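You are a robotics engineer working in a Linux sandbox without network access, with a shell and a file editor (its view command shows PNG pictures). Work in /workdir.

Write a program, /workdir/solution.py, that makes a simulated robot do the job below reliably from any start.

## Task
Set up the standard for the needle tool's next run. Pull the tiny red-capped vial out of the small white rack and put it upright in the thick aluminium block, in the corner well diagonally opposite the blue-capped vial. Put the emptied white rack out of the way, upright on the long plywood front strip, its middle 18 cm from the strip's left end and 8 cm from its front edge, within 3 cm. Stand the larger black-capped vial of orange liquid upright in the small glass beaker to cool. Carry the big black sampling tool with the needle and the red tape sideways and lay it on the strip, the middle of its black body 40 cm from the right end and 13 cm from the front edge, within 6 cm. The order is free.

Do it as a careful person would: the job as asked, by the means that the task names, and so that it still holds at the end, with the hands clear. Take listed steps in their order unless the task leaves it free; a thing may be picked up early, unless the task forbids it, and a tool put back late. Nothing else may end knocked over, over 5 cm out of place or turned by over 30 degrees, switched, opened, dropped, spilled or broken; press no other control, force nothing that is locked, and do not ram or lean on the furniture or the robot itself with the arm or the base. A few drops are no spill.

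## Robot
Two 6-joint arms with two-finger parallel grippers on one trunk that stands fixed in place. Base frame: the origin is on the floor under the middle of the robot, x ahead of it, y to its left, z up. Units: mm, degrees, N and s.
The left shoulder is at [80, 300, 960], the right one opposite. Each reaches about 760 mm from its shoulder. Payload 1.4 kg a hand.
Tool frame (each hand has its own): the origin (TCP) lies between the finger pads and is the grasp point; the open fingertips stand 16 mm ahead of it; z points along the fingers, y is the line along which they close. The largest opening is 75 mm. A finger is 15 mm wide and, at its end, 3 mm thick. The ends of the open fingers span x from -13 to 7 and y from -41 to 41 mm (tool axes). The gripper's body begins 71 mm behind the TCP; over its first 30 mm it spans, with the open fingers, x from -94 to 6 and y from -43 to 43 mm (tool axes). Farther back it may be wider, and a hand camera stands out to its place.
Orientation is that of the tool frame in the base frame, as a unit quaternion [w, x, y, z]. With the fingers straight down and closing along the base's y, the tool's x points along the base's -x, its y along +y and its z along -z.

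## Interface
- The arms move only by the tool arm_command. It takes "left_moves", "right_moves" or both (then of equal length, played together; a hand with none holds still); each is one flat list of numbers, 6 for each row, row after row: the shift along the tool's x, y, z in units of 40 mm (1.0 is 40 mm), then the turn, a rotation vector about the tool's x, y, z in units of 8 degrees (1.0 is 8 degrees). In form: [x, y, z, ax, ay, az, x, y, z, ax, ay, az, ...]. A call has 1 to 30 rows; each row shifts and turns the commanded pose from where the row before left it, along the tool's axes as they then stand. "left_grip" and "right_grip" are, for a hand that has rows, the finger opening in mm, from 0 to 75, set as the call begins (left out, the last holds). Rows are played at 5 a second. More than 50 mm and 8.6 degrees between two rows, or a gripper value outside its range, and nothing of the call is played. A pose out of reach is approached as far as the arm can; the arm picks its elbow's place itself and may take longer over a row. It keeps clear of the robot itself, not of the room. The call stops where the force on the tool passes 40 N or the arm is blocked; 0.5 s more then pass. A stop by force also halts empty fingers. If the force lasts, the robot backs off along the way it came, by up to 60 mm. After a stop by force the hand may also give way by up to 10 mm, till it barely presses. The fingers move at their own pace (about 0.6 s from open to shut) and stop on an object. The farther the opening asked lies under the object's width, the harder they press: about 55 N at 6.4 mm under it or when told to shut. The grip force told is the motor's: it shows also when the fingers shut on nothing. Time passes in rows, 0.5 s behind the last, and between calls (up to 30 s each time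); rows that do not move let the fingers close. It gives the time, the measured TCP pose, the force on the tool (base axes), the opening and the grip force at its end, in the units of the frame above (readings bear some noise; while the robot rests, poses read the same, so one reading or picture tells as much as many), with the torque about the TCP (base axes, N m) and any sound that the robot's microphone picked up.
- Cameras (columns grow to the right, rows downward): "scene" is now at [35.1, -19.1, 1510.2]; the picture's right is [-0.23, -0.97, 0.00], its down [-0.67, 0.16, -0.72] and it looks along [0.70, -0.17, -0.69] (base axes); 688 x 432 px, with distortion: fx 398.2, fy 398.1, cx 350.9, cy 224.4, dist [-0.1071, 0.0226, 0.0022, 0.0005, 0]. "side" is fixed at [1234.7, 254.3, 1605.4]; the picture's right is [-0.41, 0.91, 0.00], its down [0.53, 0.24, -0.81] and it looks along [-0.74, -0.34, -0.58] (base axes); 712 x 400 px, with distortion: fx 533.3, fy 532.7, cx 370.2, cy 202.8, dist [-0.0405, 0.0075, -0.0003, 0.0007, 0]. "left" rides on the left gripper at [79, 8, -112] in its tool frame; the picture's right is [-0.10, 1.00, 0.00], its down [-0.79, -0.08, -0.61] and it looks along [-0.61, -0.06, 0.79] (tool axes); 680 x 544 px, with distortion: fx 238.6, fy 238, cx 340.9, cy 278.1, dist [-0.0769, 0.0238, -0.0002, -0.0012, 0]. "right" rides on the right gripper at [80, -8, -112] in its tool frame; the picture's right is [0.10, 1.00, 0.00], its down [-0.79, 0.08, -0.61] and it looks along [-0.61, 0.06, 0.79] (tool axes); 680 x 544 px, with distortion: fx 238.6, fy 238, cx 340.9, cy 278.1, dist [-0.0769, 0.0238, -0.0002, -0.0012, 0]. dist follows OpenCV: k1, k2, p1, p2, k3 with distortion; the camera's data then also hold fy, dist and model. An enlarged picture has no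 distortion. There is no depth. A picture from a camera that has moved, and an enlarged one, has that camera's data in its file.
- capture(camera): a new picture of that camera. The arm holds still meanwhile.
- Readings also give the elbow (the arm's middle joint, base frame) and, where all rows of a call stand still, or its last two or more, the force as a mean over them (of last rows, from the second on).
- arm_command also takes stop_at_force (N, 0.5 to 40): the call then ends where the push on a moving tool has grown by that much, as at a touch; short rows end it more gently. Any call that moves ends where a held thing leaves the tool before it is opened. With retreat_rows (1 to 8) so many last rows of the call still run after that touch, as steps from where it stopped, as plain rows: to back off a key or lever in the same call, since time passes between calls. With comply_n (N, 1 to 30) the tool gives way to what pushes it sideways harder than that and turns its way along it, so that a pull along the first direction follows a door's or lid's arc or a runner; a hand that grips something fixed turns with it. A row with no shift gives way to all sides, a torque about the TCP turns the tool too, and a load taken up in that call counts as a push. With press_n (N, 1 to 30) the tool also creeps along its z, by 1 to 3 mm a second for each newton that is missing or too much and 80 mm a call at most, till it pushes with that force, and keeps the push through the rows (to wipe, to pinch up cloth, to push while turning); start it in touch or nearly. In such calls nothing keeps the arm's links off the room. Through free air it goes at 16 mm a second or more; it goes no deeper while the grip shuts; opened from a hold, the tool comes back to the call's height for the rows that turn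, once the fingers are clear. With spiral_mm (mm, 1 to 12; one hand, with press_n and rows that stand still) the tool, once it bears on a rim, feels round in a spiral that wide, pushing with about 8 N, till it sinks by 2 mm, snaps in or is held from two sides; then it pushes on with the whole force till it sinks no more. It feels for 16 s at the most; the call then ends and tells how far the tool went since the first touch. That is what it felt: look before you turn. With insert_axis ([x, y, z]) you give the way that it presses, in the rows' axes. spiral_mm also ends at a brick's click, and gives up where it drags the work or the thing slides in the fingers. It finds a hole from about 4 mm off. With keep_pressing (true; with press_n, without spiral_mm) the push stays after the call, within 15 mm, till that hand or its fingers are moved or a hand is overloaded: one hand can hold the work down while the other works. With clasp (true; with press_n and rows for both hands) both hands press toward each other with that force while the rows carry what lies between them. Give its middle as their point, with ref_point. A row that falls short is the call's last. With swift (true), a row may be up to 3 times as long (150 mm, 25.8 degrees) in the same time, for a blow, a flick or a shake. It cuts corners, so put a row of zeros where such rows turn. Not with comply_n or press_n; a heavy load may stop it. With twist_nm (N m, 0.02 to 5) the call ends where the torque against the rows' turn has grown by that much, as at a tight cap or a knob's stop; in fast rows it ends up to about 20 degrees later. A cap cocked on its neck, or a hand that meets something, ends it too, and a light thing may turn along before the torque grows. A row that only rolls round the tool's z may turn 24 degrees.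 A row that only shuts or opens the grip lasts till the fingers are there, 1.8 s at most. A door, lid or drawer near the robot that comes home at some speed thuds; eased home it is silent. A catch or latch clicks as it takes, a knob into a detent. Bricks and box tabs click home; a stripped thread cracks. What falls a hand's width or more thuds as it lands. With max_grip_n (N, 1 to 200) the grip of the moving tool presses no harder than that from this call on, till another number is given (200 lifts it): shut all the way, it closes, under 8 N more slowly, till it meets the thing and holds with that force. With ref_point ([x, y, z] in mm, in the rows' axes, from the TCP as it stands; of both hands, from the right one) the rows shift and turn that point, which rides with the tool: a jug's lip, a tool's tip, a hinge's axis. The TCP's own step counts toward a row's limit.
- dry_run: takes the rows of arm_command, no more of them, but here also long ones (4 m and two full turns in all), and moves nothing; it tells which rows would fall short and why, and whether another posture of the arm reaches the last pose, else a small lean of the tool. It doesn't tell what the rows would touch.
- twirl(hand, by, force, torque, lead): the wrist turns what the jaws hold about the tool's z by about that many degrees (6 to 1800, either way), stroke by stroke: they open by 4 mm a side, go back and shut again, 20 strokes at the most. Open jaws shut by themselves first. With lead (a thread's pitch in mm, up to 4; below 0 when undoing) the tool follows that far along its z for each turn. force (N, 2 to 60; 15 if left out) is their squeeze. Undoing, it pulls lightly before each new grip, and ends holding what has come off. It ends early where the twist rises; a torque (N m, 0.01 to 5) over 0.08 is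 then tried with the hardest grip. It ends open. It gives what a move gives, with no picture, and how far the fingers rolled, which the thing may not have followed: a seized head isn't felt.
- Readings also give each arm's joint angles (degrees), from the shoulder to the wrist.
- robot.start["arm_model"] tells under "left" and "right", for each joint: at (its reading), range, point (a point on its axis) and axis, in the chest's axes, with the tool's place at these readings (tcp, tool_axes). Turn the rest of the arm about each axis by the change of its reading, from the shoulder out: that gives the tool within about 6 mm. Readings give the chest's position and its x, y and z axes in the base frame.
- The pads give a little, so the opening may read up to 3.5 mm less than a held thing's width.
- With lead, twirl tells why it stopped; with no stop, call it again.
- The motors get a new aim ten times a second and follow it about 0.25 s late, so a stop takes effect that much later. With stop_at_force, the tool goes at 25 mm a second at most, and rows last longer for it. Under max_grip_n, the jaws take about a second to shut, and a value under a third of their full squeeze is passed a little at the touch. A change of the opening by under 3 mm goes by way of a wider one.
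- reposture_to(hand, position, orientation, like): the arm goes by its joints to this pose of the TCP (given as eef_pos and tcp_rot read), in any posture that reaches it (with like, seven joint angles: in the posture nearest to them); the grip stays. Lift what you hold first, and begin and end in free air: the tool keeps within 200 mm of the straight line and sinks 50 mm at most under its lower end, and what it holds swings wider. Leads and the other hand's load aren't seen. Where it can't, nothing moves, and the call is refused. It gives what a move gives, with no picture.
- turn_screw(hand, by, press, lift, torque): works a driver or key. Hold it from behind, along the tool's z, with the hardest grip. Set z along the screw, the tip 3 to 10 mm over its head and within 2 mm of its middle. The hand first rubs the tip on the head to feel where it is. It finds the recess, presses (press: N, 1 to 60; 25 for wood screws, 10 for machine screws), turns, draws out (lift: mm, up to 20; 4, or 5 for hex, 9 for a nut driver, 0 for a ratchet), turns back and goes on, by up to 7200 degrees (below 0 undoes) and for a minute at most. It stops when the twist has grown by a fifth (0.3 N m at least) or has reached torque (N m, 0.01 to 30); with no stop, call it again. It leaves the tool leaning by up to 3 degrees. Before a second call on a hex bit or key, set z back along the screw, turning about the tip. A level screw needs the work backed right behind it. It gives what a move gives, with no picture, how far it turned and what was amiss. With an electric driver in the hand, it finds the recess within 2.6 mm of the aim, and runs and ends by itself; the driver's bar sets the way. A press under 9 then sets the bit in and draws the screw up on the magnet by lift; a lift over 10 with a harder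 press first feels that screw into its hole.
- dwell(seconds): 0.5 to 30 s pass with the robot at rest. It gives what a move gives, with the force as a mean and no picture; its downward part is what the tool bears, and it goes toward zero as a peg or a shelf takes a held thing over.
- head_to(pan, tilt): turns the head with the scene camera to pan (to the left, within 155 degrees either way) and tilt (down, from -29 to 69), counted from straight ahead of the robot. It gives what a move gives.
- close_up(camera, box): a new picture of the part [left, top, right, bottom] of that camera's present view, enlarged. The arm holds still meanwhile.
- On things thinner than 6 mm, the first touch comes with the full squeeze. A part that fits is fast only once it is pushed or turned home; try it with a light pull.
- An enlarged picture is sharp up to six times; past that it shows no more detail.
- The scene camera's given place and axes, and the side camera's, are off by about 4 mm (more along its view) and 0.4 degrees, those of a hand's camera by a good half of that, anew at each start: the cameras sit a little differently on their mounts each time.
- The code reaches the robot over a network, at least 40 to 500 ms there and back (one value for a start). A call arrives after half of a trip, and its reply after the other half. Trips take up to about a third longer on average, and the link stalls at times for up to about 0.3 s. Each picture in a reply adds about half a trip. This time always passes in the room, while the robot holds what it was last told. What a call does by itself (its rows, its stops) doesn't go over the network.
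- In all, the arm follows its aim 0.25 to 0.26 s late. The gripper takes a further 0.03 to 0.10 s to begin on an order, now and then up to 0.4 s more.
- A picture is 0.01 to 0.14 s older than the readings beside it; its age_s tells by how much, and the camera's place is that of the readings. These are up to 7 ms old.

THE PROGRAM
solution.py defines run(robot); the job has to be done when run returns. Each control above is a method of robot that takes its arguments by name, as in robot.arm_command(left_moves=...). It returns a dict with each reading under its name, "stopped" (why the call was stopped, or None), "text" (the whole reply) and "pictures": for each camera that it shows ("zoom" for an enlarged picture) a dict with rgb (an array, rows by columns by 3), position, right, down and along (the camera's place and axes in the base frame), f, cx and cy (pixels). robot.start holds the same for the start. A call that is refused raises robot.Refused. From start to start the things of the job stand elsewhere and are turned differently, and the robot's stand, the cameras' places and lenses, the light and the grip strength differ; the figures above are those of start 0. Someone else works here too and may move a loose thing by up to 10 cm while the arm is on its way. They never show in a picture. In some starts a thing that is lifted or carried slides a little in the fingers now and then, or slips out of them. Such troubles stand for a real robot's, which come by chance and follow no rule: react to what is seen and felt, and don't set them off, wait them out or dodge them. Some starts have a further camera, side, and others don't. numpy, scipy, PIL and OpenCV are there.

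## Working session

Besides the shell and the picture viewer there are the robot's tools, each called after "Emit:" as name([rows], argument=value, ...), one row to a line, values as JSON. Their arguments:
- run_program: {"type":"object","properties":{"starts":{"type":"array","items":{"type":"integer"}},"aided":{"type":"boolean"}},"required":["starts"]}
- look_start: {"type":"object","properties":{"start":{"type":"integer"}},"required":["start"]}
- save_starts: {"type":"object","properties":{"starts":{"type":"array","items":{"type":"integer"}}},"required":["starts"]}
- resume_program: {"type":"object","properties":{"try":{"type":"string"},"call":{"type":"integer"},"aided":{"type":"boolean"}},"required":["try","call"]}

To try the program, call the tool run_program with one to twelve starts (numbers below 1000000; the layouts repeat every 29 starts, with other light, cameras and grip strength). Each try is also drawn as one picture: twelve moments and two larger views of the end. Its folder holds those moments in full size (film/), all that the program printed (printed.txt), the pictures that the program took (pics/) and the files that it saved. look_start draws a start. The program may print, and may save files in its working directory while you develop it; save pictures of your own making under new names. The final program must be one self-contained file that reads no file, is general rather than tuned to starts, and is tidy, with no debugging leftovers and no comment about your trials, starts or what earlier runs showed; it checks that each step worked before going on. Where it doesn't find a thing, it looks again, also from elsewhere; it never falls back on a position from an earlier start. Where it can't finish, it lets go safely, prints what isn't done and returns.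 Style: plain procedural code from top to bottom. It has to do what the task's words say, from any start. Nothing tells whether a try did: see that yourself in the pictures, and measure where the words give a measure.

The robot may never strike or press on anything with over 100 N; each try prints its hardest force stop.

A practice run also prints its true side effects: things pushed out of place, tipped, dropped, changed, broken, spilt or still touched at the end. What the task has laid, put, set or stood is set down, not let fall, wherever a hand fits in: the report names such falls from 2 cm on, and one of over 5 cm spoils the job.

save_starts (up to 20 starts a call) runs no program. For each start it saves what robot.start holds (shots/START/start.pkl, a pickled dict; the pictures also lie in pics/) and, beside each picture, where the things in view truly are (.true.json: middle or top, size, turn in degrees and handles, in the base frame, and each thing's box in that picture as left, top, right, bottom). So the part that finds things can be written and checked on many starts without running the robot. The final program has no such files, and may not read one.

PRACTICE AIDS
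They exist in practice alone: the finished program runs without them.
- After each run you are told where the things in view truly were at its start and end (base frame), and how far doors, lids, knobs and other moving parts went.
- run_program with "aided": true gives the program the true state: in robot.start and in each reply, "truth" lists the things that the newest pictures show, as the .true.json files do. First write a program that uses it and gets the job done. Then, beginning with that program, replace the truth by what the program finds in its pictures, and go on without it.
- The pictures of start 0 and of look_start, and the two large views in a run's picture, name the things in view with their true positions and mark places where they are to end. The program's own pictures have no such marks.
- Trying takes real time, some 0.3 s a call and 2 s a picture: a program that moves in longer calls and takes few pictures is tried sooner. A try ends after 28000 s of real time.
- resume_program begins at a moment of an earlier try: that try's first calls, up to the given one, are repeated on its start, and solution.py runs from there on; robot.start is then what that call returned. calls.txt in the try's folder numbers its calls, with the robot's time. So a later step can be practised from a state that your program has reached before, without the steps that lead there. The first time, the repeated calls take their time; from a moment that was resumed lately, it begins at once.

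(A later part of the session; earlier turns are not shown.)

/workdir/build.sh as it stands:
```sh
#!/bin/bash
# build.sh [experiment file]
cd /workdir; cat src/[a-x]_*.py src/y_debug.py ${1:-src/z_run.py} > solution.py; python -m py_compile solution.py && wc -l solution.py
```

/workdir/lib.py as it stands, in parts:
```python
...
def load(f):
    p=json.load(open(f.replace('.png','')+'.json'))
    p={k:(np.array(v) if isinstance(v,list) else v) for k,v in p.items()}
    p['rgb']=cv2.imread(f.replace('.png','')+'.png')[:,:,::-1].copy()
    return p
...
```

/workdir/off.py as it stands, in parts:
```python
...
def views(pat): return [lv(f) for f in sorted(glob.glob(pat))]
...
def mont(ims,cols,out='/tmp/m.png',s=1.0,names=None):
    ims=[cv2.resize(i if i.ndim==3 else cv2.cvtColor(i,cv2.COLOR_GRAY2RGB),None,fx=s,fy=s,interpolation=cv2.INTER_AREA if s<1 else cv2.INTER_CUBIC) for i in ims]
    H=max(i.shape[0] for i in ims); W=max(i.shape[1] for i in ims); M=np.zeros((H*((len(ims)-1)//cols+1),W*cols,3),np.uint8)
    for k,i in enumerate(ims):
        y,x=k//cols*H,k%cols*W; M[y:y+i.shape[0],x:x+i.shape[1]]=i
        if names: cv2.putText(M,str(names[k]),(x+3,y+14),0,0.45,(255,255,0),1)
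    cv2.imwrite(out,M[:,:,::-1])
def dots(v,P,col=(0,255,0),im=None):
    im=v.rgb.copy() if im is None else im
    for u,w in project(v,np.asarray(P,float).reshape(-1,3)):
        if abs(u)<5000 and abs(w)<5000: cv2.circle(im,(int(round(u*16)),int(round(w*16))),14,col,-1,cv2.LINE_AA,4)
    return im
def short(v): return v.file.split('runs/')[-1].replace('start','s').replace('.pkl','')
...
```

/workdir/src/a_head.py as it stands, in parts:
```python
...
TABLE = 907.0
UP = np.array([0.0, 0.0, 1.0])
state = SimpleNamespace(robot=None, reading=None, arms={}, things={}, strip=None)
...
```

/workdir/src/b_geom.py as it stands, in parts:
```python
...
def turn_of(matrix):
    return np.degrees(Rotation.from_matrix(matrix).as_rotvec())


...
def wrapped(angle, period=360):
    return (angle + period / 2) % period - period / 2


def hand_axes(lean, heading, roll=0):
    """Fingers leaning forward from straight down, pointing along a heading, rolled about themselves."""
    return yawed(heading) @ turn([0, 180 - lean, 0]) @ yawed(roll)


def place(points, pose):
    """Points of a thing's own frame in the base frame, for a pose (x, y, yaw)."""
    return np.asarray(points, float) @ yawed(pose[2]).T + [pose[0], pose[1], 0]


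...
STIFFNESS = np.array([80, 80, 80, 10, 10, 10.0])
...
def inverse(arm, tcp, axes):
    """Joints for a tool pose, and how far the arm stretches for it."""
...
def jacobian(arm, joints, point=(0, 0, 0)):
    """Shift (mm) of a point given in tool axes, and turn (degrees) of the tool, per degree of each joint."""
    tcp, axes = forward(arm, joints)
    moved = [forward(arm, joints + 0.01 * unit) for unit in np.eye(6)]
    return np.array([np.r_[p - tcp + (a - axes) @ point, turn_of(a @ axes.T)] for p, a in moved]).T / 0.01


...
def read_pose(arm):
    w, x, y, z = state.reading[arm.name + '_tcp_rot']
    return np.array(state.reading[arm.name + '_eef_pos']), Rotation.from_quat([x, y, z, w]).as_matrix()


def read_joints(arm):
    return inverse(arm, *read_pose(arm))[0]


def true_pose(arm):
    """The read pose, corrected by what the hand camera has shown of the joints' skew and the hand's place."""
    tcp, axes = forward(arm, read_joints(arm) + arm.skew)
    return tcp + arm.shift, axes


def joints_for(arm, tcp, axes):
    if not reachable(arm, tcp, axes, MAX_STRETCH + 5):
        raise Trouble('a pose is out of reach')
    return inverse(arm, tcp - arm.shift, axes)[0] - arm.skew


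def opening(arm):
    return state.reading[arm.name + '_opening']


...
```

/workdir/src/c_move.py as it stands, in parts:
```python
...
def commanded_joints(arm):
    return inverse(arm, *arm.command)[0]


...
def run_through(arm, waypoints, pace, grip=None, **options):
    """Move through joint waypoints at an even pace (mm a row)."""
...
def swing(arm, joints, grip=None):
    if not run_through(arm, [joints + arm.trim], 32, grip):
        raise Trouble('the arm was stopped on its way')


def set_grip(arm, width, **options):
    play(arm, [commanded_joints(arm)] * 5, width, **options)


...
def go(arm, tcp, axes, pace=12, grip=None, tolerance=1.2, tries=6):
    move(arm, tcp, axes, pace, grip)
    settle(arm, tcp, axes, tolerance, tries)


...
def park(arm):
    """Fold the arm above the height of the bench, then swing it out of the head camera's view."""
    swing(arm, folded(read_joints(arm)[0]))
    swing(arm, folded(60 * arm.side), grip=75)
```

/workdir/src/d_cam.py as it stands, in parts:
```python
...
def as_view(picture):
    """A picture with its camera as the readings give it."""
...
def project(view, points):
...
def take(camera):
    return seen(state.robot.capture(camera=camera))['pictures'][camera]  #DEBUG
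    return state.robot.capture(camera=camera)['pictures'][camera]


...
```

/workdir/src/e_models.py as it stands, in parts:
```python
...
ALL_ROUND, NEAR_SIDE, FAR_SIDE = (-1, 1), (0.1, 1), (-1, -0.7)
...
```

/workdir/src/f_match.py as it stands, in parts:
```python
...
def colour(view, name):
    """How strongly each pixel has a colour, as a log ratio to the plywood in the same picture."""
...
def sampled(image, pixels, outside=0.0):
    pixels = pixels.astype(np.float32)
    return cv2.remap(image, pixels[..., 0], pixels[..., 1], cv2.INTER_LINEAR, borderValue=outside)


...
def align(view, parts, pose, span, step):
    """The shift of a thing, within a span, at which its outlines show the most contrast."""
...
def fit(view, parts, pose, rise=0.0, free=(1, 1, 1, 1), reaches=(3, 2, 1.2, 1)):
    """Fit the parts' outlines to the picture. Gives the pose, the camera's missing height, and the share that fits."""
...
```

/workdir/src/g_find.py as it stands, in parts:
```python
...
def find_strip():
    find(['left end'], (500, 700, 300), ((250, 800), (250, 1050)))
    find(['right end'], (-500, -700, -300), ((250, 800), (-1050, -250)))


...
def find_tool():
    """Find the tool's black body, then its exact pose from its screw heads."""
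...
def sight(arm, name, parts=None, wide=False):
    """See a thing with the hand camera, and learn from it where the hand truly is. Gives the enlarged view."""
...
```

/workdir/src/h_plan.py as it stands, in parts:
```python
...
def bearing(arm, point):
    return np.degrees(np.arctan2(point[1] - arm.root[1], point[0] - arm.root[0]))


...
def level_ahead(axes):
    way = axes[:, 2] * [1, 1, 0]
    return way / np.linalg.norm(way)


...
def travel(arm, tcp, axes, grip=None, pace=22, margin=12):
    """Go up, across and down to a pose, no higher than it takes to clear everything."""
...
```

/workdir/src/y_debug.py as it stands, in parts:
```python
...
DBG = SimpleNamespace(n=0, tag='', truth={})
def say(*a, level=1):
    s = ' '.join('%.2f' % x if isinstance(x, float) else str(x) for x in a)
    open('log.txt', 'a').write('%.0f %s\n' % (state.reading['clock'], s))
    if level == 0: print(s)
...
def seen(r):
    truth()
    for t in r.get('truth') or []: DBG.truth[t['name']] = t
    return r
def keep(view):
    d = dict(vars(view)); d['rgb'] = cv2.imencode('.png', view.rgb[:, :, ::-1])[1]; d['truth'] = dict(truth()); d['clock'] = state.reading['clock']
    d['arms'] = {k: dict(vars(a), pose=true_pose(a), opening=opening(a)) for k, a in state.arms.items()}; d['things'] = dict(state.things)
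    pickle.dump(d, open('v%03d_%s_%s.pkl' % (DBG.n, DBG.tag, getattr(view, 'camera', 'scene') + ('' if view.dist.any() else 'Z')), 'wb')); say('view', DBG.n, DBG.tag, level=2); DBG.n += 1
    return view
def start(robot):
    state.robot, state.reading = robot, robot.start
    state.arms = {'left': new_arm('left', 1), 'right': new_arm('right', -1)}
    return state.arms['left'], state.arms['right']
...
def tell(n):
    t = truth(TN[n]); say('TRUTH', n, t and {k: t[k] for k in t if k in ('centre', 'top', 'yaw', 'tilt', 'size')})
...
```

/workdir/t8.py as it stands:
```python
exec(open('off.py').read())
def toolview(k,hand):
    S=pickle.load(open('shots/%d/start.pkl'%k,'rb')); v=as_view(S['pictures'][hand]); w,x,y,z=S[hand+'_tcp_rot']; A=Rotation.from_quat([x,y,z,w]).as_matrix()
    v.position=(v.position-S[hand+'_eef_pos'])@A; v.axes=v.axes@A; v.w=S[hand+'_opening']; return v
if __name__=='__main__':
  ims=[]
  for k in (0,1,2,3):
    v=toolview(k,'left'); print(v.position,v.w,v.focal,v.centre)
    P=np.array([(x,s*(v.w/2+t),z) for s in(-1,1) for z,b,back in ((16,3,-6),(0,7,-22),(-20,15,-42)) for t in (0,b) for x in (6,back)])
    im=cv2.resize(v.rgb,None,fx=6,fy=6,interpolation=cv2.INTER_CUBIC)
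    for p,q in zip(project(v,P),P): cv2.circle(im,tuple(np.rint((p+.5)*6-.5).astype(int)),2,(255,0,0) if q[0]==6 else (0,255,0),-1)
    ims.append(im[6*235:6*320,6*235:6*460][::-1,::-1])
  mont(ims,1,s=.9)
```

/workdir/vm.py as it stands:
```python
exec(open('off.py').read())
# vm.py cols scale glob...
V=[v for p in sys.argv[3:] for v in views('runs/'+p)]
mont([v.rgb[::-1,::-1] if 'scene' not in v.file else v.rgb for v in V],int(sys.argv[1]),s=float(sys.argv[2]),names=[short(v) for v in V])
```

View /tmp/m.png

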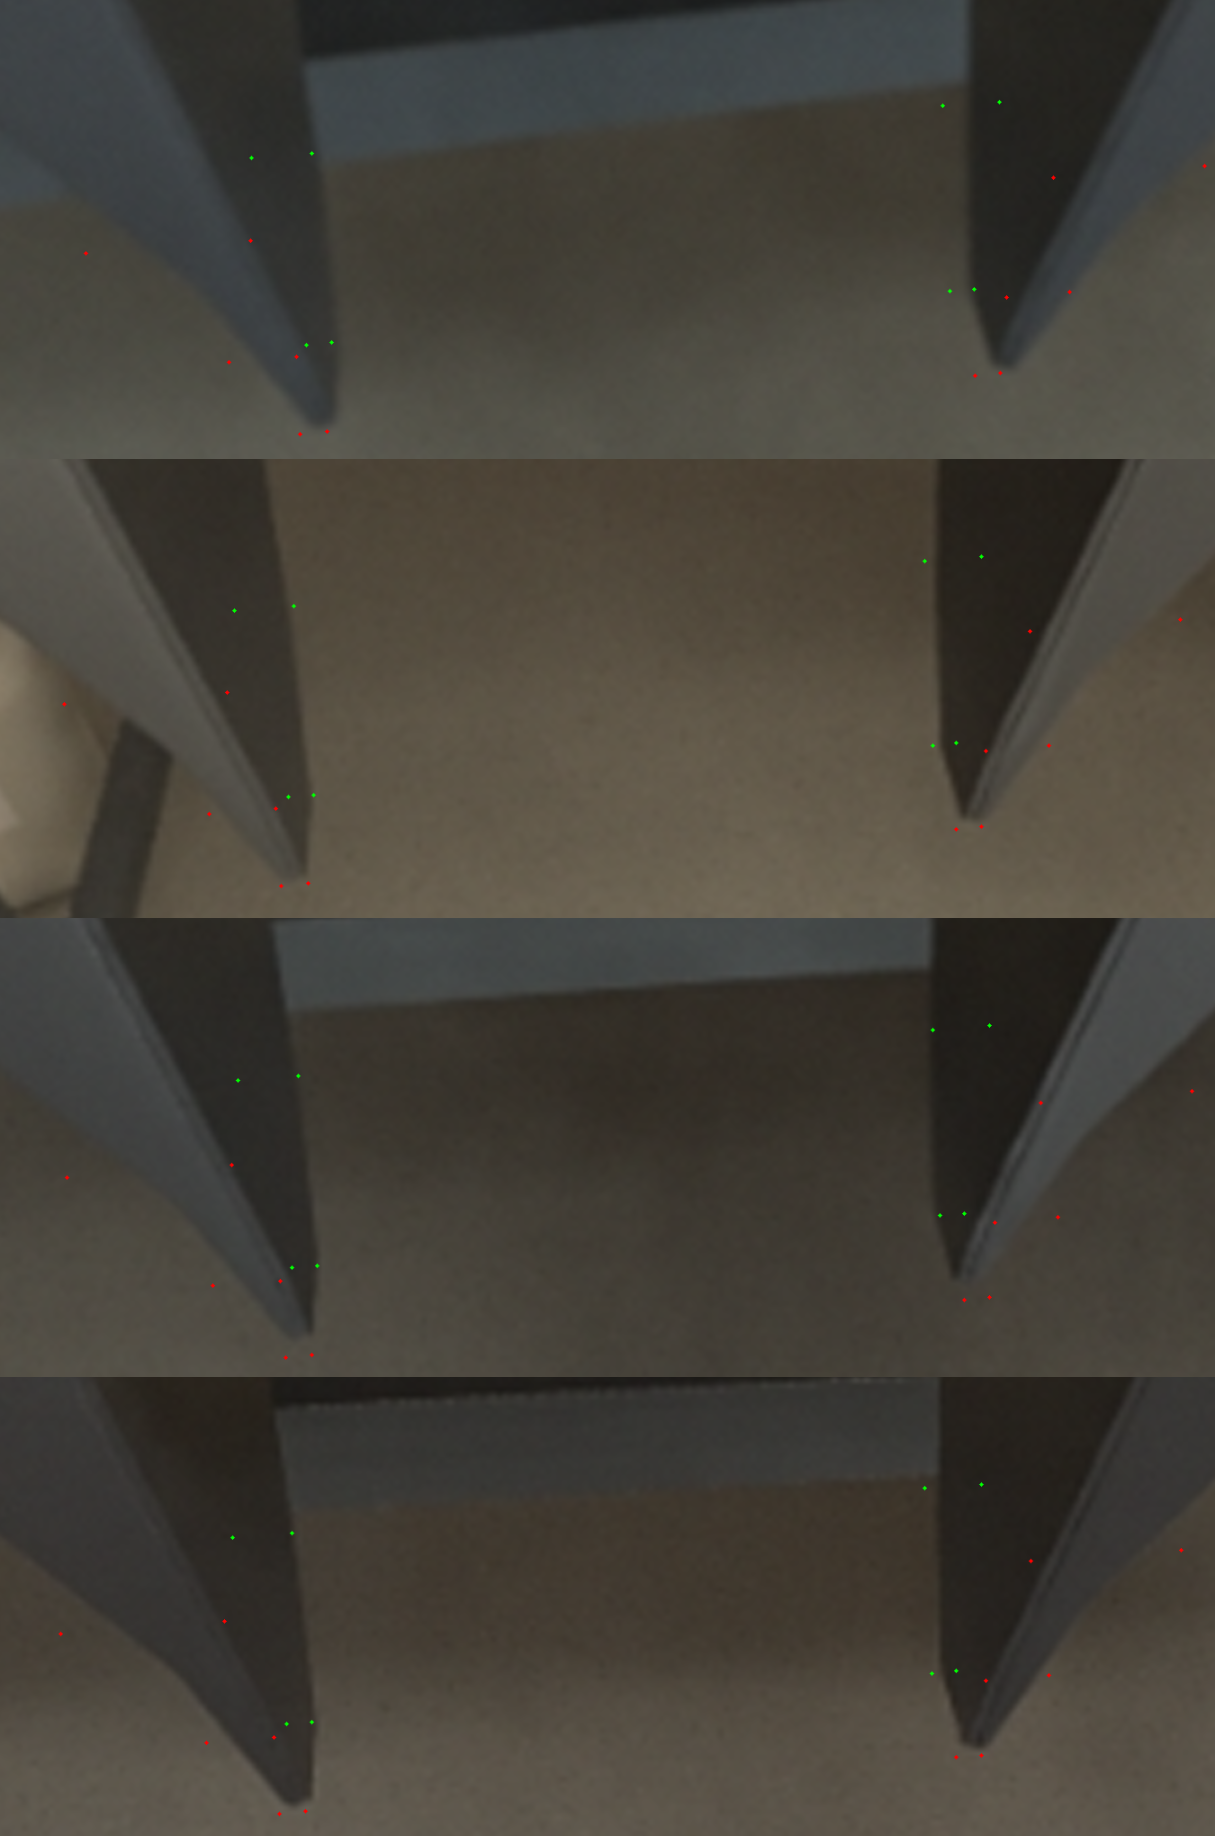

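```bash
cd /workdir; cat > t9.py <<'E'
exec(open('t8.py').read().split("if __name__")[0])
V=[toolview(k,h) for k in range(40) for h in ('left','right')]
def parts(m,w):
    xa,xb,xc,xd,dy,t0,t1=m
    return [('dark',np.array([(x,s*(w/2+dy+t),z) for x,t,z in ((xa,0,16),(xb,0,16),(xc,0,0),(xd,0,0),(xa,t0,16),(xd,t1,0))]),ALL_ROUND) for s in(-1,1)]
def segs(m,w,s):
    xa,xb,xc,xd,dy,t0,t1=m; y=lambda t:s*(w/2+dy+t)
    A,B,C,A2,D2=map(np.array,[(xa,y(0),16),(xb,y(0),16),(xc,y(0),0),(xa,y(t0),16),(xd,y(t1),0)])
    return [(C,B,8),(B,A,4),(A,A2,2),(A2,D2,6)]
def pts(m,w):
    P=[];Q=[]
    for s in(-1,1):
        for a,b,n in segs(m,w,s):
            for t in (np.arange(n)+.7)/(n+.4): P.append(a+t*(b-a)); Q.append((b-a)*s)
    return np.array(P),np.array(Q)
m=np.array([4.5,-6.5,-22,5,0.3,2,5.5]); O=np.zeros((len(V),3))
for it,reach in enumerate((6,4,3,2,2,2)):
    obs=[]
    for v,o in zip(V,O):
        P,Q=pts(m,v.w); p=project(v,P+o); t=project(v,P+o+.01*Q)-p; t/=np.linalg.norm(t,axis=1)[:,None]; n=np.c_[t[:,1],-t[:,0]]
        mid=project(v,np.c_[np.full(len(P),-4),np.sign(P[:,1])*(v.w/2+1.5),np.full(len(P),8)]+o); n*=np.sign(((p-mid)*n).sum(1))[:,None]
        st=np.linspace(-reach,reach,41); tr=p[:,None]+st[:,None]*n[:,None]; D=colour(v,'dark')
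        f=sampled(D,tr-.7*n[:,None])-sampled(D,tr+.7*n[:,None]); k=f.argmax(1); nr=np.maximum(f-.7*f.max(1)[:,None],0)*(abs(st-st[k,None])<2)
        obs.append((p+n*((nr@st)/(nr.sum(1)+1e-9))[:,None],n,np.clip(f.max(1)/.12,0,1)))
    def res(m,v,o,ob): return ((project(v,pts(m,v.w)[0]+o)-ob[0])*ob[1]).sum(1)*ob[2]/.25
    for rep in range(3):
        for i,v in enumerate(V): O[i]=least_squares(lambda o:np.r_[res(m,v,o,obs[i]),o/4],O[i],loss='cauchy').x
        mean=O.mean(0); O-=mean
        m=least_squares(lambda m:np.concatenate([res(m,v,o,ob) for v,o,ob in zip(V,O,obs)]),m,loss='cauchy').x
    r=np.concatenate([res(m,v,o,ob) for v,o,ob in zip(V,O,obs)])*.25
    print(np.round(m,2).tolist(),'mean',mean,'sd',O.std(0),'med res %.2f'%np.median(abs(r)))
print(O[:8]); print(O[0::2].mean(0),O[1::2].mean(0)); 
T=np.array([v.position for v in V])-O; T[:,1]=abs(T[:,1]); print('true cam',T.mean(0),T.std(0),'given sd',np.abs([v.position for v in V]).std(0))
E
python t9.py
```

```text
[4.48, -5.83, -20.1, 6.27, -0.01, 2.89, 4.19] mean [ 0.8 -0.5 -1.6] sd [1.8 1.6 2. ] med res 0.65
[4.61, -5.57, -20.08, 6.45, -0.04, 2.88, 4.22] mean [ 0.8 -0.5 -1.6] sd [1.9 1.7 2.1] med res 0.42
[4.61, -5.57, -20.09, 6.51, -0.04, 2.87, 4.18] mean [ 0.8 -0.5 -1.6] sd [1.9 1.7 2.1] med res 0.42
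[4.59, -5.63, -20.15, 6.35, -0.03, 2.9, 4.3] mean [ 0.8 -0.5 -1.5] sd [1.9 1.7 2.1] med res 0.40
[4.61, -5.62, -20.13, 6.41, -0.04, 2.88, 4.25] mean [ 0.8 -0.5 -1.5] sd [1.9 1.7 2.1] med res 0.39
[4.6, -5.63, -20.14, 6.36, -0.04, 2.89, 4.29] mean [ 0.8 -0.5 -1.5] sd [1.9 1.7 2.1] med res 0.40
[[ 0.9 -0.9 -0.9]
 [-0.1  0.5  0.5]
 [ 0.7  0.3 -0.6]
 [-0.1  0.1 -1.3]
 [-2.5  0.8  2.4]
 [-2.3  0.1  2.3]
 [-0.1 -0.2  0.4]
 [-6.2  0.6  5.6]]
[ 0.1 -0.3 -0.1] [-0.1  0.3  0.1]
true cam [  79.4    8.  -112.5] [1.8 1.6 2.1] given sd [0.7 0.7 0.5]
```

```bash
cd /workdir; cat >> src/y_debug.py <<'E'
def side(tag, c, r):
    if 'side' not in state.robot.start['pictures']: take('scene'); return
    v = as_view(state.robot.start['pictures']['side']); px = project(v, c); w = r * 533 / np.linalg.norm(c - v.position)
    w = max(w, 60); p = seen(state.robot.close_up(camera='side', box=[int(px[0] - w), int(px[1] - w * .56), int(px[0] + w), int(px[1] + w * .56)]))['pictures']['zoom']
    v = as_view(p); v.camera = 'sidescene'; old = DBG.tag; DBG.tag = tag; keep(v); DBG.tag = old
def fingershot(arm, tag):
    p = state.robot.close_up(camera=arm.name, box=[256, 208, 426, 344])['pictures']['zoom']
    v = as_view(p); t, A = read_pose(arm); v.position = (v.position - t) @ A; v.axes = v.axes @ A; v.w = opening(arm); v.camera = arm.name
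    old = DBG.tag; DBG.tag = tag; keep(v); DBG.tag = old
E
cat > e7.py <<'E'
def sag(arm, joints, weight, centre):
    return np.degrees(np.degrees(weight * jacobian(arm, joints, centre)[2]) / 1000 / STIFFNESS)
def err(arm):
    (p, a), (q, b) = arm.command, read_pose(arm); return '%.0fmm %.1fdeg' % (np.linalg.norm(p - q), np.linalg.norm(turn_of(a @ b.T)))
def run(robot):
    L, arm = start(robot); fingershot(L, 'f0'); fingershot(arm, 'f0'); park(L); park(arm)
    DBG.tag = 'survey'; find_strip(); find_tool()
    p = np.r_[state.things['right end'][:2] + [30, 330], TABLE + 110]
    swing(arm, joints_for(arm, p, hand_axes(10, bearing(arm, p))))
    for w in (75, 40, 10): set_grip(arm, w); fingershot(arm, 'f1')
    pose = state.things['tool']; held = np.array([6, 0, 16.])
    def grasp_pose():
        axes = hand_axes(45, wrapped(pose[2], 180)); return place([58, -63, 950], pose) - axes @ held, axes
    tcp, axes = grasp_pose(); say('joints', *inverse(arm, tcp, axes))
    DBG.tag = 'tool'
    travel(arm, tcp + 70 * UP - 30 * level_ahead(axes), axes, 45); sight(arm, 'tool', wide=True)
    tcp, axes = grasp_pose(); go(arm, tcp + 35 * UP, axes, tolerance=2); sight(arm, 'tool')
    tcp, axes = grasp_pose(); go(arm, tcp, axes, tolerance=1.5, pace=5)
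    set_grip(arm, 0, max_grip_n=200); say('grip', float(opening(arm)), float(state.reading['right_grip_force']), (true_pose(arm)[0] - tcp) @ axes, commanded_joints(arm) - read_joints(arm))
    tcp, axes = true_pose(arm); com = (place([12, -30, 930], pose) - tcp) @ axes
    for w, dz in [(5, 0), (7, 5), (8, 10), (9, 15), (10, 20), (11, 25), (12, 30), (13, 30), (14, 30)]:
        q = joints_for(arm, tcp + [0, 0, dz], axes); ok = run_through(arm, [q + sag(arm, q, w, com)], 4)
        say('lift', w, dz, ok, true_pose(arm)[0] - tcp, turn_of(true_pose(arm)[1] @ axes.T), 'off', commanded_joints(arm) - read_joints(arm), 'ff', sag(arm, q, w, com), err(arm), float(opening(arm)), state.reading['right_wrist_force'])
        side('lift', tcp, 250); tell('tool')
        if not ok: say(state.reading['text'][:600]); break
    if ok: run_through(arm, [joints_for(arm, tcp, axes)], 6)
    for k in range(3):
        up = true_pose(arm)[1].T @ UP
        state.reading = robot.arm_command(right_moves=[0.] * 60, press_n=13, insert_axis=[float(x) for x in up], keep_pressing=True)
        say('press', true_pose(arm)[0] - tcp, turn_of(true_pose(arm)[1] @ axes.T), state.reading['text'][:700]); side('lift', tcp, 250); tell('tool')
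E
./build.sh e7.py
```

```text
1089 solution.py
```

Emit:
run_program(starts=[16], aided=true)

```text
start 16: the program crashed; ended at 18 s after 13 calls; force stops 0; side effects: none; picture: runs/014_start16/film.png
truly, at the start (base frame, mm): red-capped standard vial middle [550.0, 406.0, 926.0], turned -90.0 degrees; front right well of the vial block top [573.0, 95.0, 926.0], turned -90.0 degrees; reaction vial middle [480.0, 220.0, 942.0], turned -90.0 degrees; small beaker middle [470.0, 47.0, 944.0], turned 126.0 degrees; white vial rack middle [586.0, 388.0, 915.0], turned -90.0 degrees; plywood front strip top [571.0, -85.0, 907.0], turned -90.0 degrees; needle sampling tool middle [560.0, -200.0, 948.0], turned 180.0 degrees; solvent vial cap middle [523.0, -263.0, 961.0], turned 180.0 degrees; solvent vial middle [523.0, -257.0, 961.0], turned 180.0 degrees; solvent vial cap middle [576.0, -263.0, 961.0], turned 180.0 degrees; solvent vial middle [576.0, -257.0, 961.0], turned 180.0 degrees; syringe plunger middle [612.0, -252.0, 931.0], slid to 0.0 (shut 0.0, open 30.0); vial cap middle [550.0, 406.0, 942.0], turned -90.0 degrees; lab wipe cloth middle [603.0, 748.0, 872.0]; reaction vial cap middle [480.0, 220.0, 975.0], turned -90.0 degrees
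truly, at the end (base frame, mm): red-capped standard vial middle [550.0, 406.0, 926.0], turned -90.0 degrees; front right well of the vial block top [573.0, 95.0, 926.0], turned -90.0 degrees; reaction vial middle [480.0, 220.0, 942.0], turned -90.0 degrees; small beaker middle [470.0, 47.0, 944.0], turned 126.0 degrees; white vial rack middle [586.0, 388.0, 915.0], turned -90.0 degrees; plywood front strip top [571.0, -85.0, 907.0], turned -90.0 degrees; needle sampling tool middle [560.0, -200.0, 948.0], turned 180.0 degrees; vial cap middle [550.0, 406.0, 942.0], turned -90.0 degrees; solvent vial cap middle [523.0, -263.0, 961.0], turned 180.0 degrees; solvent vial middle [523.0, -257.0, 961.0], turned 180.0 degrees
truly, parts that move: syringe plunger slides from 0 (shut) to 30 (open) mm: 0 at the start, 0 to 0 on the way, 0 at the end
Traceback (most recent call last):
  File "solution.py", line 1068, in run
    swing(arm, joints_for(arm, p, hand_axes(10, bearing(arm, p))))
               ~~~~~~~~~~^^^^^^^^^^^^^^^^^^^^^^^^^^^^^^^^^^^^^^^^
  File "solution.py", line 119, in joints_for
    raise Trouble('a pose is out of reach')
<run_path>.Trouble: a pose is out of reach
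```

```bash
cd /workdir; sed -i 's/swing(arm, joints_for(arm, p, hand_axes(10, bearing(arm, p))))/swing(arm, folded(bearing(arm, p))); swing(arm, joints_for(arm, *within_reach(arm, p - 25 * UP, hand_axes(10, bearing(arm, p)))))/; s/+ \[30, 330\]/+ [20, 230]/' e7.py; ./build.sh e7.py; python - <<'E'
import pickle
S=pickle.load(open('/workdir/shots/0/start.pkl','rb'))
for j in S['arm_model']['right']['joints'] if isinstance(S['arm_model']['right'],dict) and 'joints' in S['arm_model']['right'] else [S['arm_model']['right']]: print(str(j)[:200])
E
```

```text
1089 solution.py
{'at': [-0.32, 26.81, 0.0, 93.34, 59.9, 90.43, -0.26], 'range': [[-148.0, 173.0], [-88.0, 118.0], [0.0, 0.0], [2.0, 175.0], [-88.0, 88.0], [2.0, 178.0], [-118.0, 118.0]], 'point': [[60.0, -300.0, -40.
```

Emit:
run_program(starts=[16], aided=true)

```text
start 16: the program ran to its end; ended at 73 s after 51 calls; force stops 0; side effects: sampler is still touched; picture: runs/015_start16/film.png
truly, at the start (base frame, mm): red-capped standard vial middle [550.0, 406.0, 926.0], turned -90.0 degrees; front right well of the vial block top [573.0, 95.0, 926.0], turned -90.0 degrees; reaction vial middle [480.0, 220.0, 942.0], turned -90.0 degrees; small beaker middle [470.0, 47.0, 944.0], turned 126.0 degrees; white vial rack middle [586.0, 388.0, 915.0], turned -90.0 degrees; plywood front strip top [571.0, -85.0, 907.0], turned -90.0 degrees; needle sampling tool middle [560.0, -200.0, 948.0], turned 180.0 degrees; solvent vial cap middle [523.0, -263.0, 961.0], turned 180.0 degrees; solvent vial middle [523.0, -257.0, 961.0], turned 180.0 degrees; solvent vial cap middle [576.0, -263.0, 961.0], turned 180.0 degrees; solvent vial middle [576.0, -257.0, 961.0], turned 180.0 degrees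; syringe plunger middle [612.0, -252.0, 931.0], slid to 0.0 (shut 0.0, open 30.0); vial cap middle [550.0, 406.0, 942.0], turned -90.0 degrees; lab wipe cloth middle [603.0, 748.0, 872.0]; reaction vial cap middle [480.0, 220.0, 975.0], turned -90.0 degrees
truly, at the end (base frame, mm): red-capped standard vial middle [550.0, 406.0, 926.0], turned -90.0 degrees; front right well of the vial block top [573.0, 95.0, 926.0], turned -90.0 degrees; reaction vial middle [480.0, 220.0, 942.0], turned -90.0 degrees; small beaker middle [470.0, 47.0, 944.0], turned 126.0 degrees; white vial rack middle [586.0, 388.0, 915.0], turned -90.0 degrees; plywood front strip top [571.0, -85.0, 907.0], turned -90.0 degrees; needle sampling tool middle [505.0, -206.0, 1107.0], turned -180.0 degrees; solvent vial middle [469.0, -263.0, 1123.0], turned -180.0 degrees; solvent vial middle [522.0, -263.0, 1118.0], turned -179.0 degrees; solvent vial cap middle [469.0, -269.0, 1123.0], turned -180.0 degrees; solvent vial cap middle [522.0, -269.0, 1118.0], turned -179.0 degrees; syringe plunger middle [555.0, -258.0, 1085.0], slid to 0.0 (shut 0.0, open 30.0); vial cap middle [550.0, 406.0, 942.0], turned -90.0 degrees; aluminum vial block middle [600.0, 140.0, 927.0], turned -90.0 degrees
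truly, parts that move: syringe plunger slides from 0 (shut) to 30 (open) mm: 0 at the start, 0 to 0 on the way, 0 at the end
```

```bash
cd /workdir; grep -v -e ' view ' runs/015_start16/log.txt | tail -n +5 | sed 's/.size.: [^]]*], //' | cut -c1-330; tail -n 12 runs/015_start16/calls.txt
```

```text
31 joints [ 16.3   8.4 107.7  20.1 -11.5  11.8] 352.42
31 travel [ 458.4 -200.4 1035.6] height 995.80
36 look right [-2.8  2.4  1. ] [ 0.1  0.7  0.7  1.3 -0.9 -2. ]
36 sight tool [ 6.8 -3.6 -1.9] yaw -0.2 0.80 shift [ 6.8 -3.6 -1.9]
42 settle 2 [-0.9 -0.2  1.4] [-0.3  0.3  0.3 -0.3  0.3  0.3]
42 look right [-0.   0.1  0.3] [ 0.1  0.7  0.7  1.3 -0.7 -2.2]
42 sight tool [0.8 1.4 0.9] yaw 0.0 0.75 shift [ 7.6 -2.2 -1. ]
47 settle 0 [-0.2 -0.1 -0.3] [-0.3  0.3  0.3 -0.3  0.3  0.3]
48 grip 25.70 59.00 [-0.3 -0.4  0. ] [-0.1  0.5  0.   0.1  0.2  0.1]
52 lift 5 0 True [ 0.9 -0.2  2.3] [-0.1 -0.3 -0. ] off [-0.  -1.6 -1.2 -5.5 -1.2 -0.6] ff [ 0.  -1.7 -1.6 -5.4 -1.3 -0.6] 42mm 8.3deg 25.70 [0.6, 0.6, -3.8]
52 TRUTH tool {'centre': [560.0, -199.0, 948.0], 'yaw': 180.0, 'tilt': 0}
54 lift 7 5 True [ 0.4 -0.3  3.7] [-0.  -0.1  0.1] off [ 0.1 -2.4 -2.5 -7.  -1.9 -0.7] ff [ 0.  -2.3 -2.2 -7.5 -1.9 -0.9] 63mm 11.9deg 25.70 [3.5, 1.3, -6.7]
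54 TRUTH tool {'centre': [559.0, -199.0, 948.0], 'yaw': 180.0, 'tilt': 0}
56 lift 8 10 True [-0.3  0.2  5.2] [-0.   0.2  0. ] off [-0.  -2.9 -3.2 -7.7 -2.1 -1.1] ff [ 0.  -2.6 -2.5 -8.6 -2.1 -1. ] 76mm 13.9deg 25.70 [-3.0, -0.6, -11.4]
56 TRUTH tool {'centre': [558.0, -199.0, 949.0], 'yaw': 180.0, 'tilt': 1}
58 lift 9 15 True [ 2.   1.8 12.7] [ 0.2 -0.1 -0. ] off [-0.1 -3.5 -2.9 -9.  -2.5 -1.4] ff [ 0.  -3.  -2.8 -9.6 -2.4 -1.1] 81mm 15.3deg 25.70 [-4.1, -0.5, -12.8]
58 TRUTH tool {'centre': [560.0, -198.0, 956.0], 'yaw': 180.0, 'tilt': 1}
60 lift 10 20 True [ 5.2  1.7 19.4] [ 0.5 -1.  -0.1] off [ 0.1 -3.8 -3.3 -9.  -2.8 -1.4] ff [  0.   -3.3  -3.1 -10.7  -2.7  -1.3] 87mm 16.1deg 25.70 [2.6, 1.8, -11.1]
60 TRUTH tool {'centre': [563.0, -197.0, 963.0], 'yaw': 180.0, 'tilt': 1}
61 lift 11 25 True [ 9.3  2.  30.8] [ 0.8 -2.3 -0.2] off [ 0.1 -3.9 -3.1 -9.5 -2.9 -1.5] ff [  0.   -3.6  -3.5 -11.8  -2.9  -1.4] 89mm 16.5deg 25.70 [8.1, 2.4, -7.8]
61 TRUTH tool {'centre': [568.0, -197.0, 976.0], 'yaw': 180.0, 'tilt': 2}
64 STOP right stopped in row 4 (right hand): the arm was blocked; the commanded pose is now the measured one
64 lift 12 30 False [-14.7   1.6   7.2] [-0.1  5.2  1. ] off [0. 0. 0. 0. 0. 0.] ff [  0.   -4.   -3.8 -12.9  -3.2  -1.5] 0mm 0.0deg 25.70 [-1.1, 0.4, -3.6]
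64 TRUTH tool {'centre': [542.0, -197.0, 950.0], 'yaw': -180.0, 'tilt': 3}
64 clock: 63.7
left_eef_pos: [216.2, 571.8, 1067.1]
left_tcp_rot: [0.329, -0.461, 0.801, 0.193]
left_wrist_force: [-0.1, -0.6, 0.2]
left_wrist_torque: [0.01, 0.01, 0.03]
left_opening: 75.0
left_grip_force: 0.2
left_joint angles: [-60.0, -19.8, 0.0, 109.7, 45.3, 90.1, -0.3]
left_elbow: [20.9, 243.0, 1207.9]
right_eef_pos: [473.5, -192.0, 986.5]
right_tcp_rot: [0.362, 0.016, 0.932, 0.022]
right_wrist_force: [-1.1, 0.4, -3.6]
right_wrist_torque: [0.0, 0.27, 0.1]
right_opening: 25.7
right_grip_force: 59.2
right_joint angles: [16.9, 6.2, 0.0, 104.0, 28.1, 99.7, 15.1]
right_elbow: [105.8, -284.1, 1222.
67 press [-27.7  -0.7  34.9] [-0.4  9.2  0.9] clock: 66.7
left_eef_pos: [216.2, 571.8, 1067.1]
left_tcp_rot: [0.329, -0.461, 0.801, 0.193]
left_wrist_force: [0.3, 0.1, 0.3]
left_mean force: [-0.07, -0.24, -0.06]
left_wrist_torque: [0.0, -0.01, -0.02]
left_opening: 75.0
left_grip_force: 0.1
left_joint angles: [-60.0, -19.8, 0.0, 109.7, 45.3, 90.1, -0.3]
left_elbow: [20.9, 243.0, 1207.9]
right_eef_pos: [460.0, -194.5, 1013.5]
right_tcp_rot: [0.329, 0.016, 0.944, 0.018]
right_wrist_force: [-1.4, -1.7, -12.2]
right_mean force: [-2.27, -0.23, -12.87]
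right_still pressing with: 13
right_wrist_torque: [0.37, 0.25, -0.01]
right_opening: 25.7
right_grip_force: 59.0
right_joint angles: [16.8, 6.1, 0.0, 96.0, 40.3, 99.1, 15.7]
right_elbow: [107.9,
67 TRUTH tool {'centre': [526.0, -200.0, 971.0], 'yaw': -180.0, 'tilt': 7}
70 press [-36.1  -3.   97.3] [-0.4  9.2  0.9] clock: 69.6
left_eef_pos: [216.2, 571.8, 1067.1]
left_tcp_rot: [0.329, -0.461, 0.801, 0.193]
left_wrist_force: [0.0, -0.2, 0.4]
left_mean force: [0.2, -0.15, 0.04]
left_wrist_torque: [0.0, -0.01, -0.01]
left_opening: 75.0
left_grip_force: 0.1
left_joint angles: [-60.0, -19.8, 0.0, 109.7, 45.3, 90.1, -0.3]
left_elbow: [20.9, 243.0, 1207.9]
right_eef_pos: [450.1, -197.2, 1075.7]
right_tcp_rot: [0.329, 0.016, 0.944, 0.018]
right_wrist_force: [-1.1, -0.9, -12.2]
right_mean force: [-2.67, -0.98, -14.64]
right_still pressing with: 13
right_wrist_torque: [0.38, 0.31, 0.01]
right_opening: 25.7
right_grip_force: 58.6
right_joint angles: [16.8, 6.0, 0.0, 81.8, 54.6, 99.1, 15.7]
right_elbow: [105.2, -2
70 TRUTH tool {'centre': [517.0, -202.0, 1034.0], 'yaw': -180.0, 'tilt': 7}
72 press [-47.6  -5.9 169.2] [-0.   7.9  1. ] clock: 72.5
left_eef_pos: [216.2, 571.8, 1067.1]
left_tcp_rot: [0.329, -0.461, 0.801, 0.193]
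left_wrist_force: [-0.7, 0.3, 0.7]
left_mean force: [0.16, 0.01, 0.08]
left_wrist_torque: [-0.02, 0.02, -0.02]
left_opening: 75.0
left_grip_force: 0.1
left_joint angles: [-60.0, -19.8, 0.0, 109.7, 45.3, 90.1, -0.3]
left_elbow: [20.9, 243.0, 1207.9]
right_eef_pos: [436.7, -200.6, 1147.2]
right_tcp_rot: [0.34, 0.016, 0.94, 0.022]
right_wrist_force: [-5.0, -1.0, -13.9]
right_mean force: [-7.2, -2.59, -17.21]
right_still pressing with: 13
right_wrist_torque: [0.33, 0.31, 0.05]
right_opening: 25.7
right_grip_force: 59.0
right_joint angles: [16.9, 9.0, 0.0, 61.2, 70.9, 99.0, 15.7]
right_elbow: [118.4, -282
72 TRUTH tool {'centre': [505.0, -206.0, 1108.0], 'yaw': -180.0, 'tilt': 5}
40 59.5 s arm_command
41 59.6 s close_up
42 61.4 s arm_command
43 61.6 s close_up
44 63.7 s arm_command
45 63.9 s close_up
46 66.7 s arm_command
47 66.8 s close_up
48 69.6 s arm_command
49 69.8 s close_up
50 72.5 s arm_command
51 72.7 s close_up
```

```bash
cd /workdir; python vm.py 3 0.65 '015_start16/v0*_f[01]_*'
```

```text
(no output)
```

View /tmp/m.png

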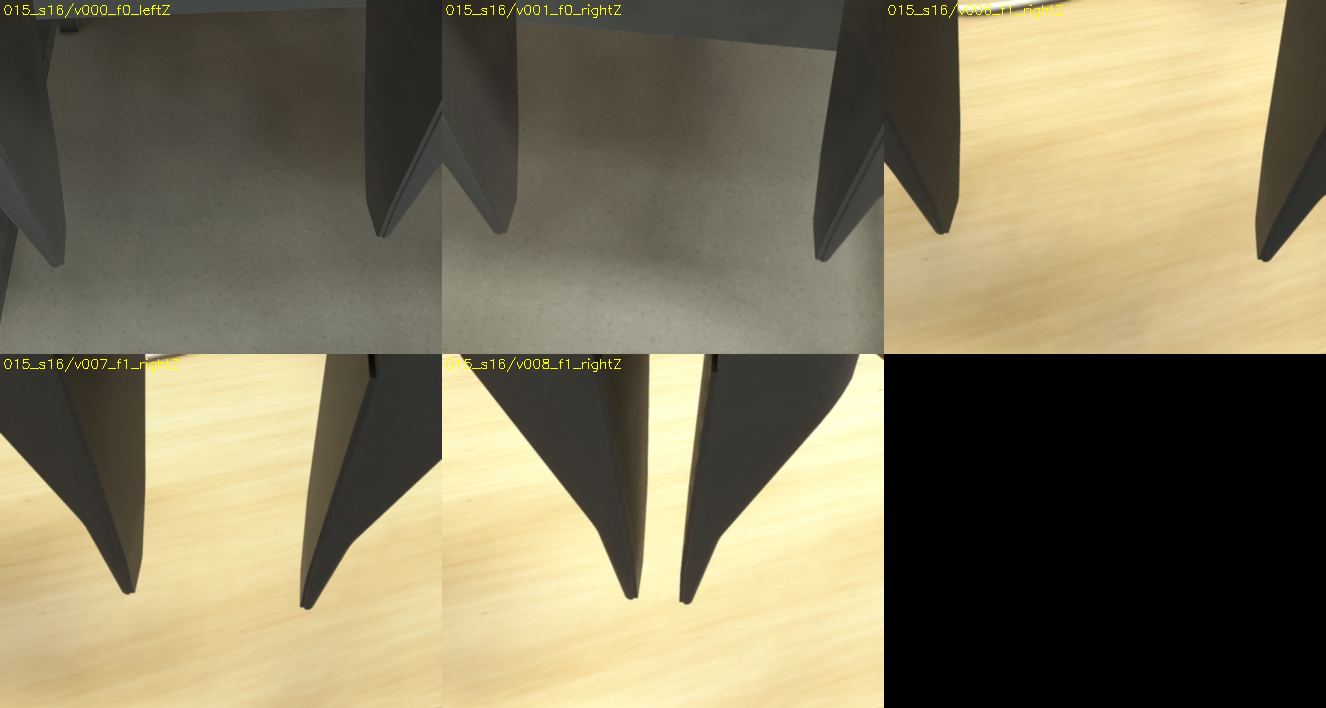

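```bash
cd /workdir; cat > t10.py <<'E'
exec(open('off.py').read())
V=views('runs/015_start16/v*_f1_*')
def parts(m,w):
    xa,xb,xc,xd,dy,t0,t1,zc=m
    return [('dark',np.array([(x,s*(w/2+dy+t),z) for x,t,z in ((xa,0,16),(xb,0,16),(xc,0,0),(xd,0,0),(xa,t0,16),(xd,t1,0))]),ALL_ROUND) for s in(-1,1)]
def pts(m,w):
    xa,xb,xc,xd,dy,t0,t1,zc=m; P=[];Q=[]
    for s in(-1,1):
        y=lambda t:s*(w/2+dy+t)
        A,B,C,A2,D2=map(np.array,[(xa,y(0),16),(xb,y(0),16),(xc,y(0),0),(xa,y(t0),16),(xd,y(t1),0)])
        for a,b,n in [(C,B,12),(B,A,8),(A,A2,3),(A2,D2,10)]:
            for t in (np.arange(n)+.7)/(n+.4): P.append(a+t*(b-a)); Q.append((b-a)*s)
    return np.array(P),np.array(Q)
m=np.array([5,-5.6,-20,5,0,2.5,5,0]); o=np.zeros(3)
for reach in (20,12,8,5,4,4):
    obs=[]
    for v in V:
        P,Q=pts(m,v.w); p=project(v,P+o); t=project(v,P+o+.01*Q)-p; t/=np.linalg.norm(t,axis=1)[:,None]; n=np.c_[t[:,1],-t[:,0]]
        mid=project(v,np.c_[np.full(len(P),-2),np.sign(P[:,1])*(v.w/2+1.5),np.full(len(P),8)]+o); n*=np.sign(((p-mid)*n).sum(1))[:,None]
        st=np.linspace(-reach,reach,61); tr=p[:,None]+st[:,None]*n[:,None]; D=colour(v,'dark')
        f=sampled(D,tr-1.2*n[:,None])-sampled(D,tr+1.2*n[:,None]); k=f.argmax(1); nr=np.maximum(f-.7*f.max(1)[:,None],0)*(abs(st-st[k,None])<3)
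        obs.append((p+n*((nr@st)/(nr.sum(1)+1e-9))[:,None],n))
    def res(x): return np.r_[np.concatenate([((project(v,pts(np.r_[5,x[3:5],5,x[5:8],0],v.w)[0]+x[:3])-ob[0])*ob[1]).sum(1) for v,ob in zip(V,obs)])]
    r=least_squares(res,np.r_[o,m[1:3],m[4:7]],loss='cauchy',f_scale=max(reach/5,.7)); o=r.x[:3]; m=np.r_[5,r.x[3:5],5,r.x[5:8],0]
    print(np.round(o,2).tolist(),np.round(m,2).tolist(),np.median(abs(r.fun)))
mont([dots(v,pts(m,v.w)[0]+o)[::-1,::-1][200:450] for v in V],1,s=1.6)
for v in V+views('runs/015_start16/v*_f0_*'):
    pp=parts(m,v.w); sh=align(v,pp,np.zeros(3),6,.5); p,rise,s=fit(v,pp,np.r_[sh[:2],0],-sh[2],(1,1,0,1),(1,.7,.5)); print(short(v),sh,np.round(np.r_[p[:2],-rise],2).tolist(),s)
E
python t10.py
```

```text
[-1.74, 1.83, 0.18] [5.0, -5.6, -20.19, 5.0, 0.23, 2.78, 5.85, 0.0] 0.4137370811004569
[-1.56, 1.86, 0.58] [5.0, -5.95, -20.03, 5.0, 0.27, 2.77, 5.65, 0.0] 0.24284311545923248
[-1.57, 1.86, 0.62] [5.0, -5.97, -20.11, 5.0, 0.28, 2.76, 5.64, 0.0] 0.23653507009298255
[-1.58, 1.86, 0.71] [5.0, -6.03, -20.16, 5.0, 0.3, 2.73, 5.61, 0.0] 0.2161965690144212
[-1.59, 1.86, 0.74] [5.0, -6.07, -20.18, 5.0, 0.31, 2.71, 5.6, 0.0] 0.21671920016621354
[-1.59, 1.86, 0.74] [5.0, -6.07, -20.18, 5.0, 0.31, 2.71, 5.6, 0.0] 0.2129185595735666
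015_s16/v006_f1_rightZ [-0.5  1.5 -1.5] [-1.65, 1.84, 0.76] 0.6363636363636364
015_s16/v007_f1_rightZ [ 1.   1.5 -3. ] [-1.42, 1.84, 0.37] 0.6458333333333334
015_s16/v008_f1_rightZ [ 2.  1. -5.] [-1.32, 1.79, 0.19] 0.6631578947368421
015_s16/v000_f0_leftZ [-1.   0.  -2.5] [-1.02, -0.23, -1.38] 0.6363636363636364
015_s16/v001_f0_rightZ [-1.   1.5  0. ] [-2.06, 1.46, 1.18] 0.6464646464646465
```

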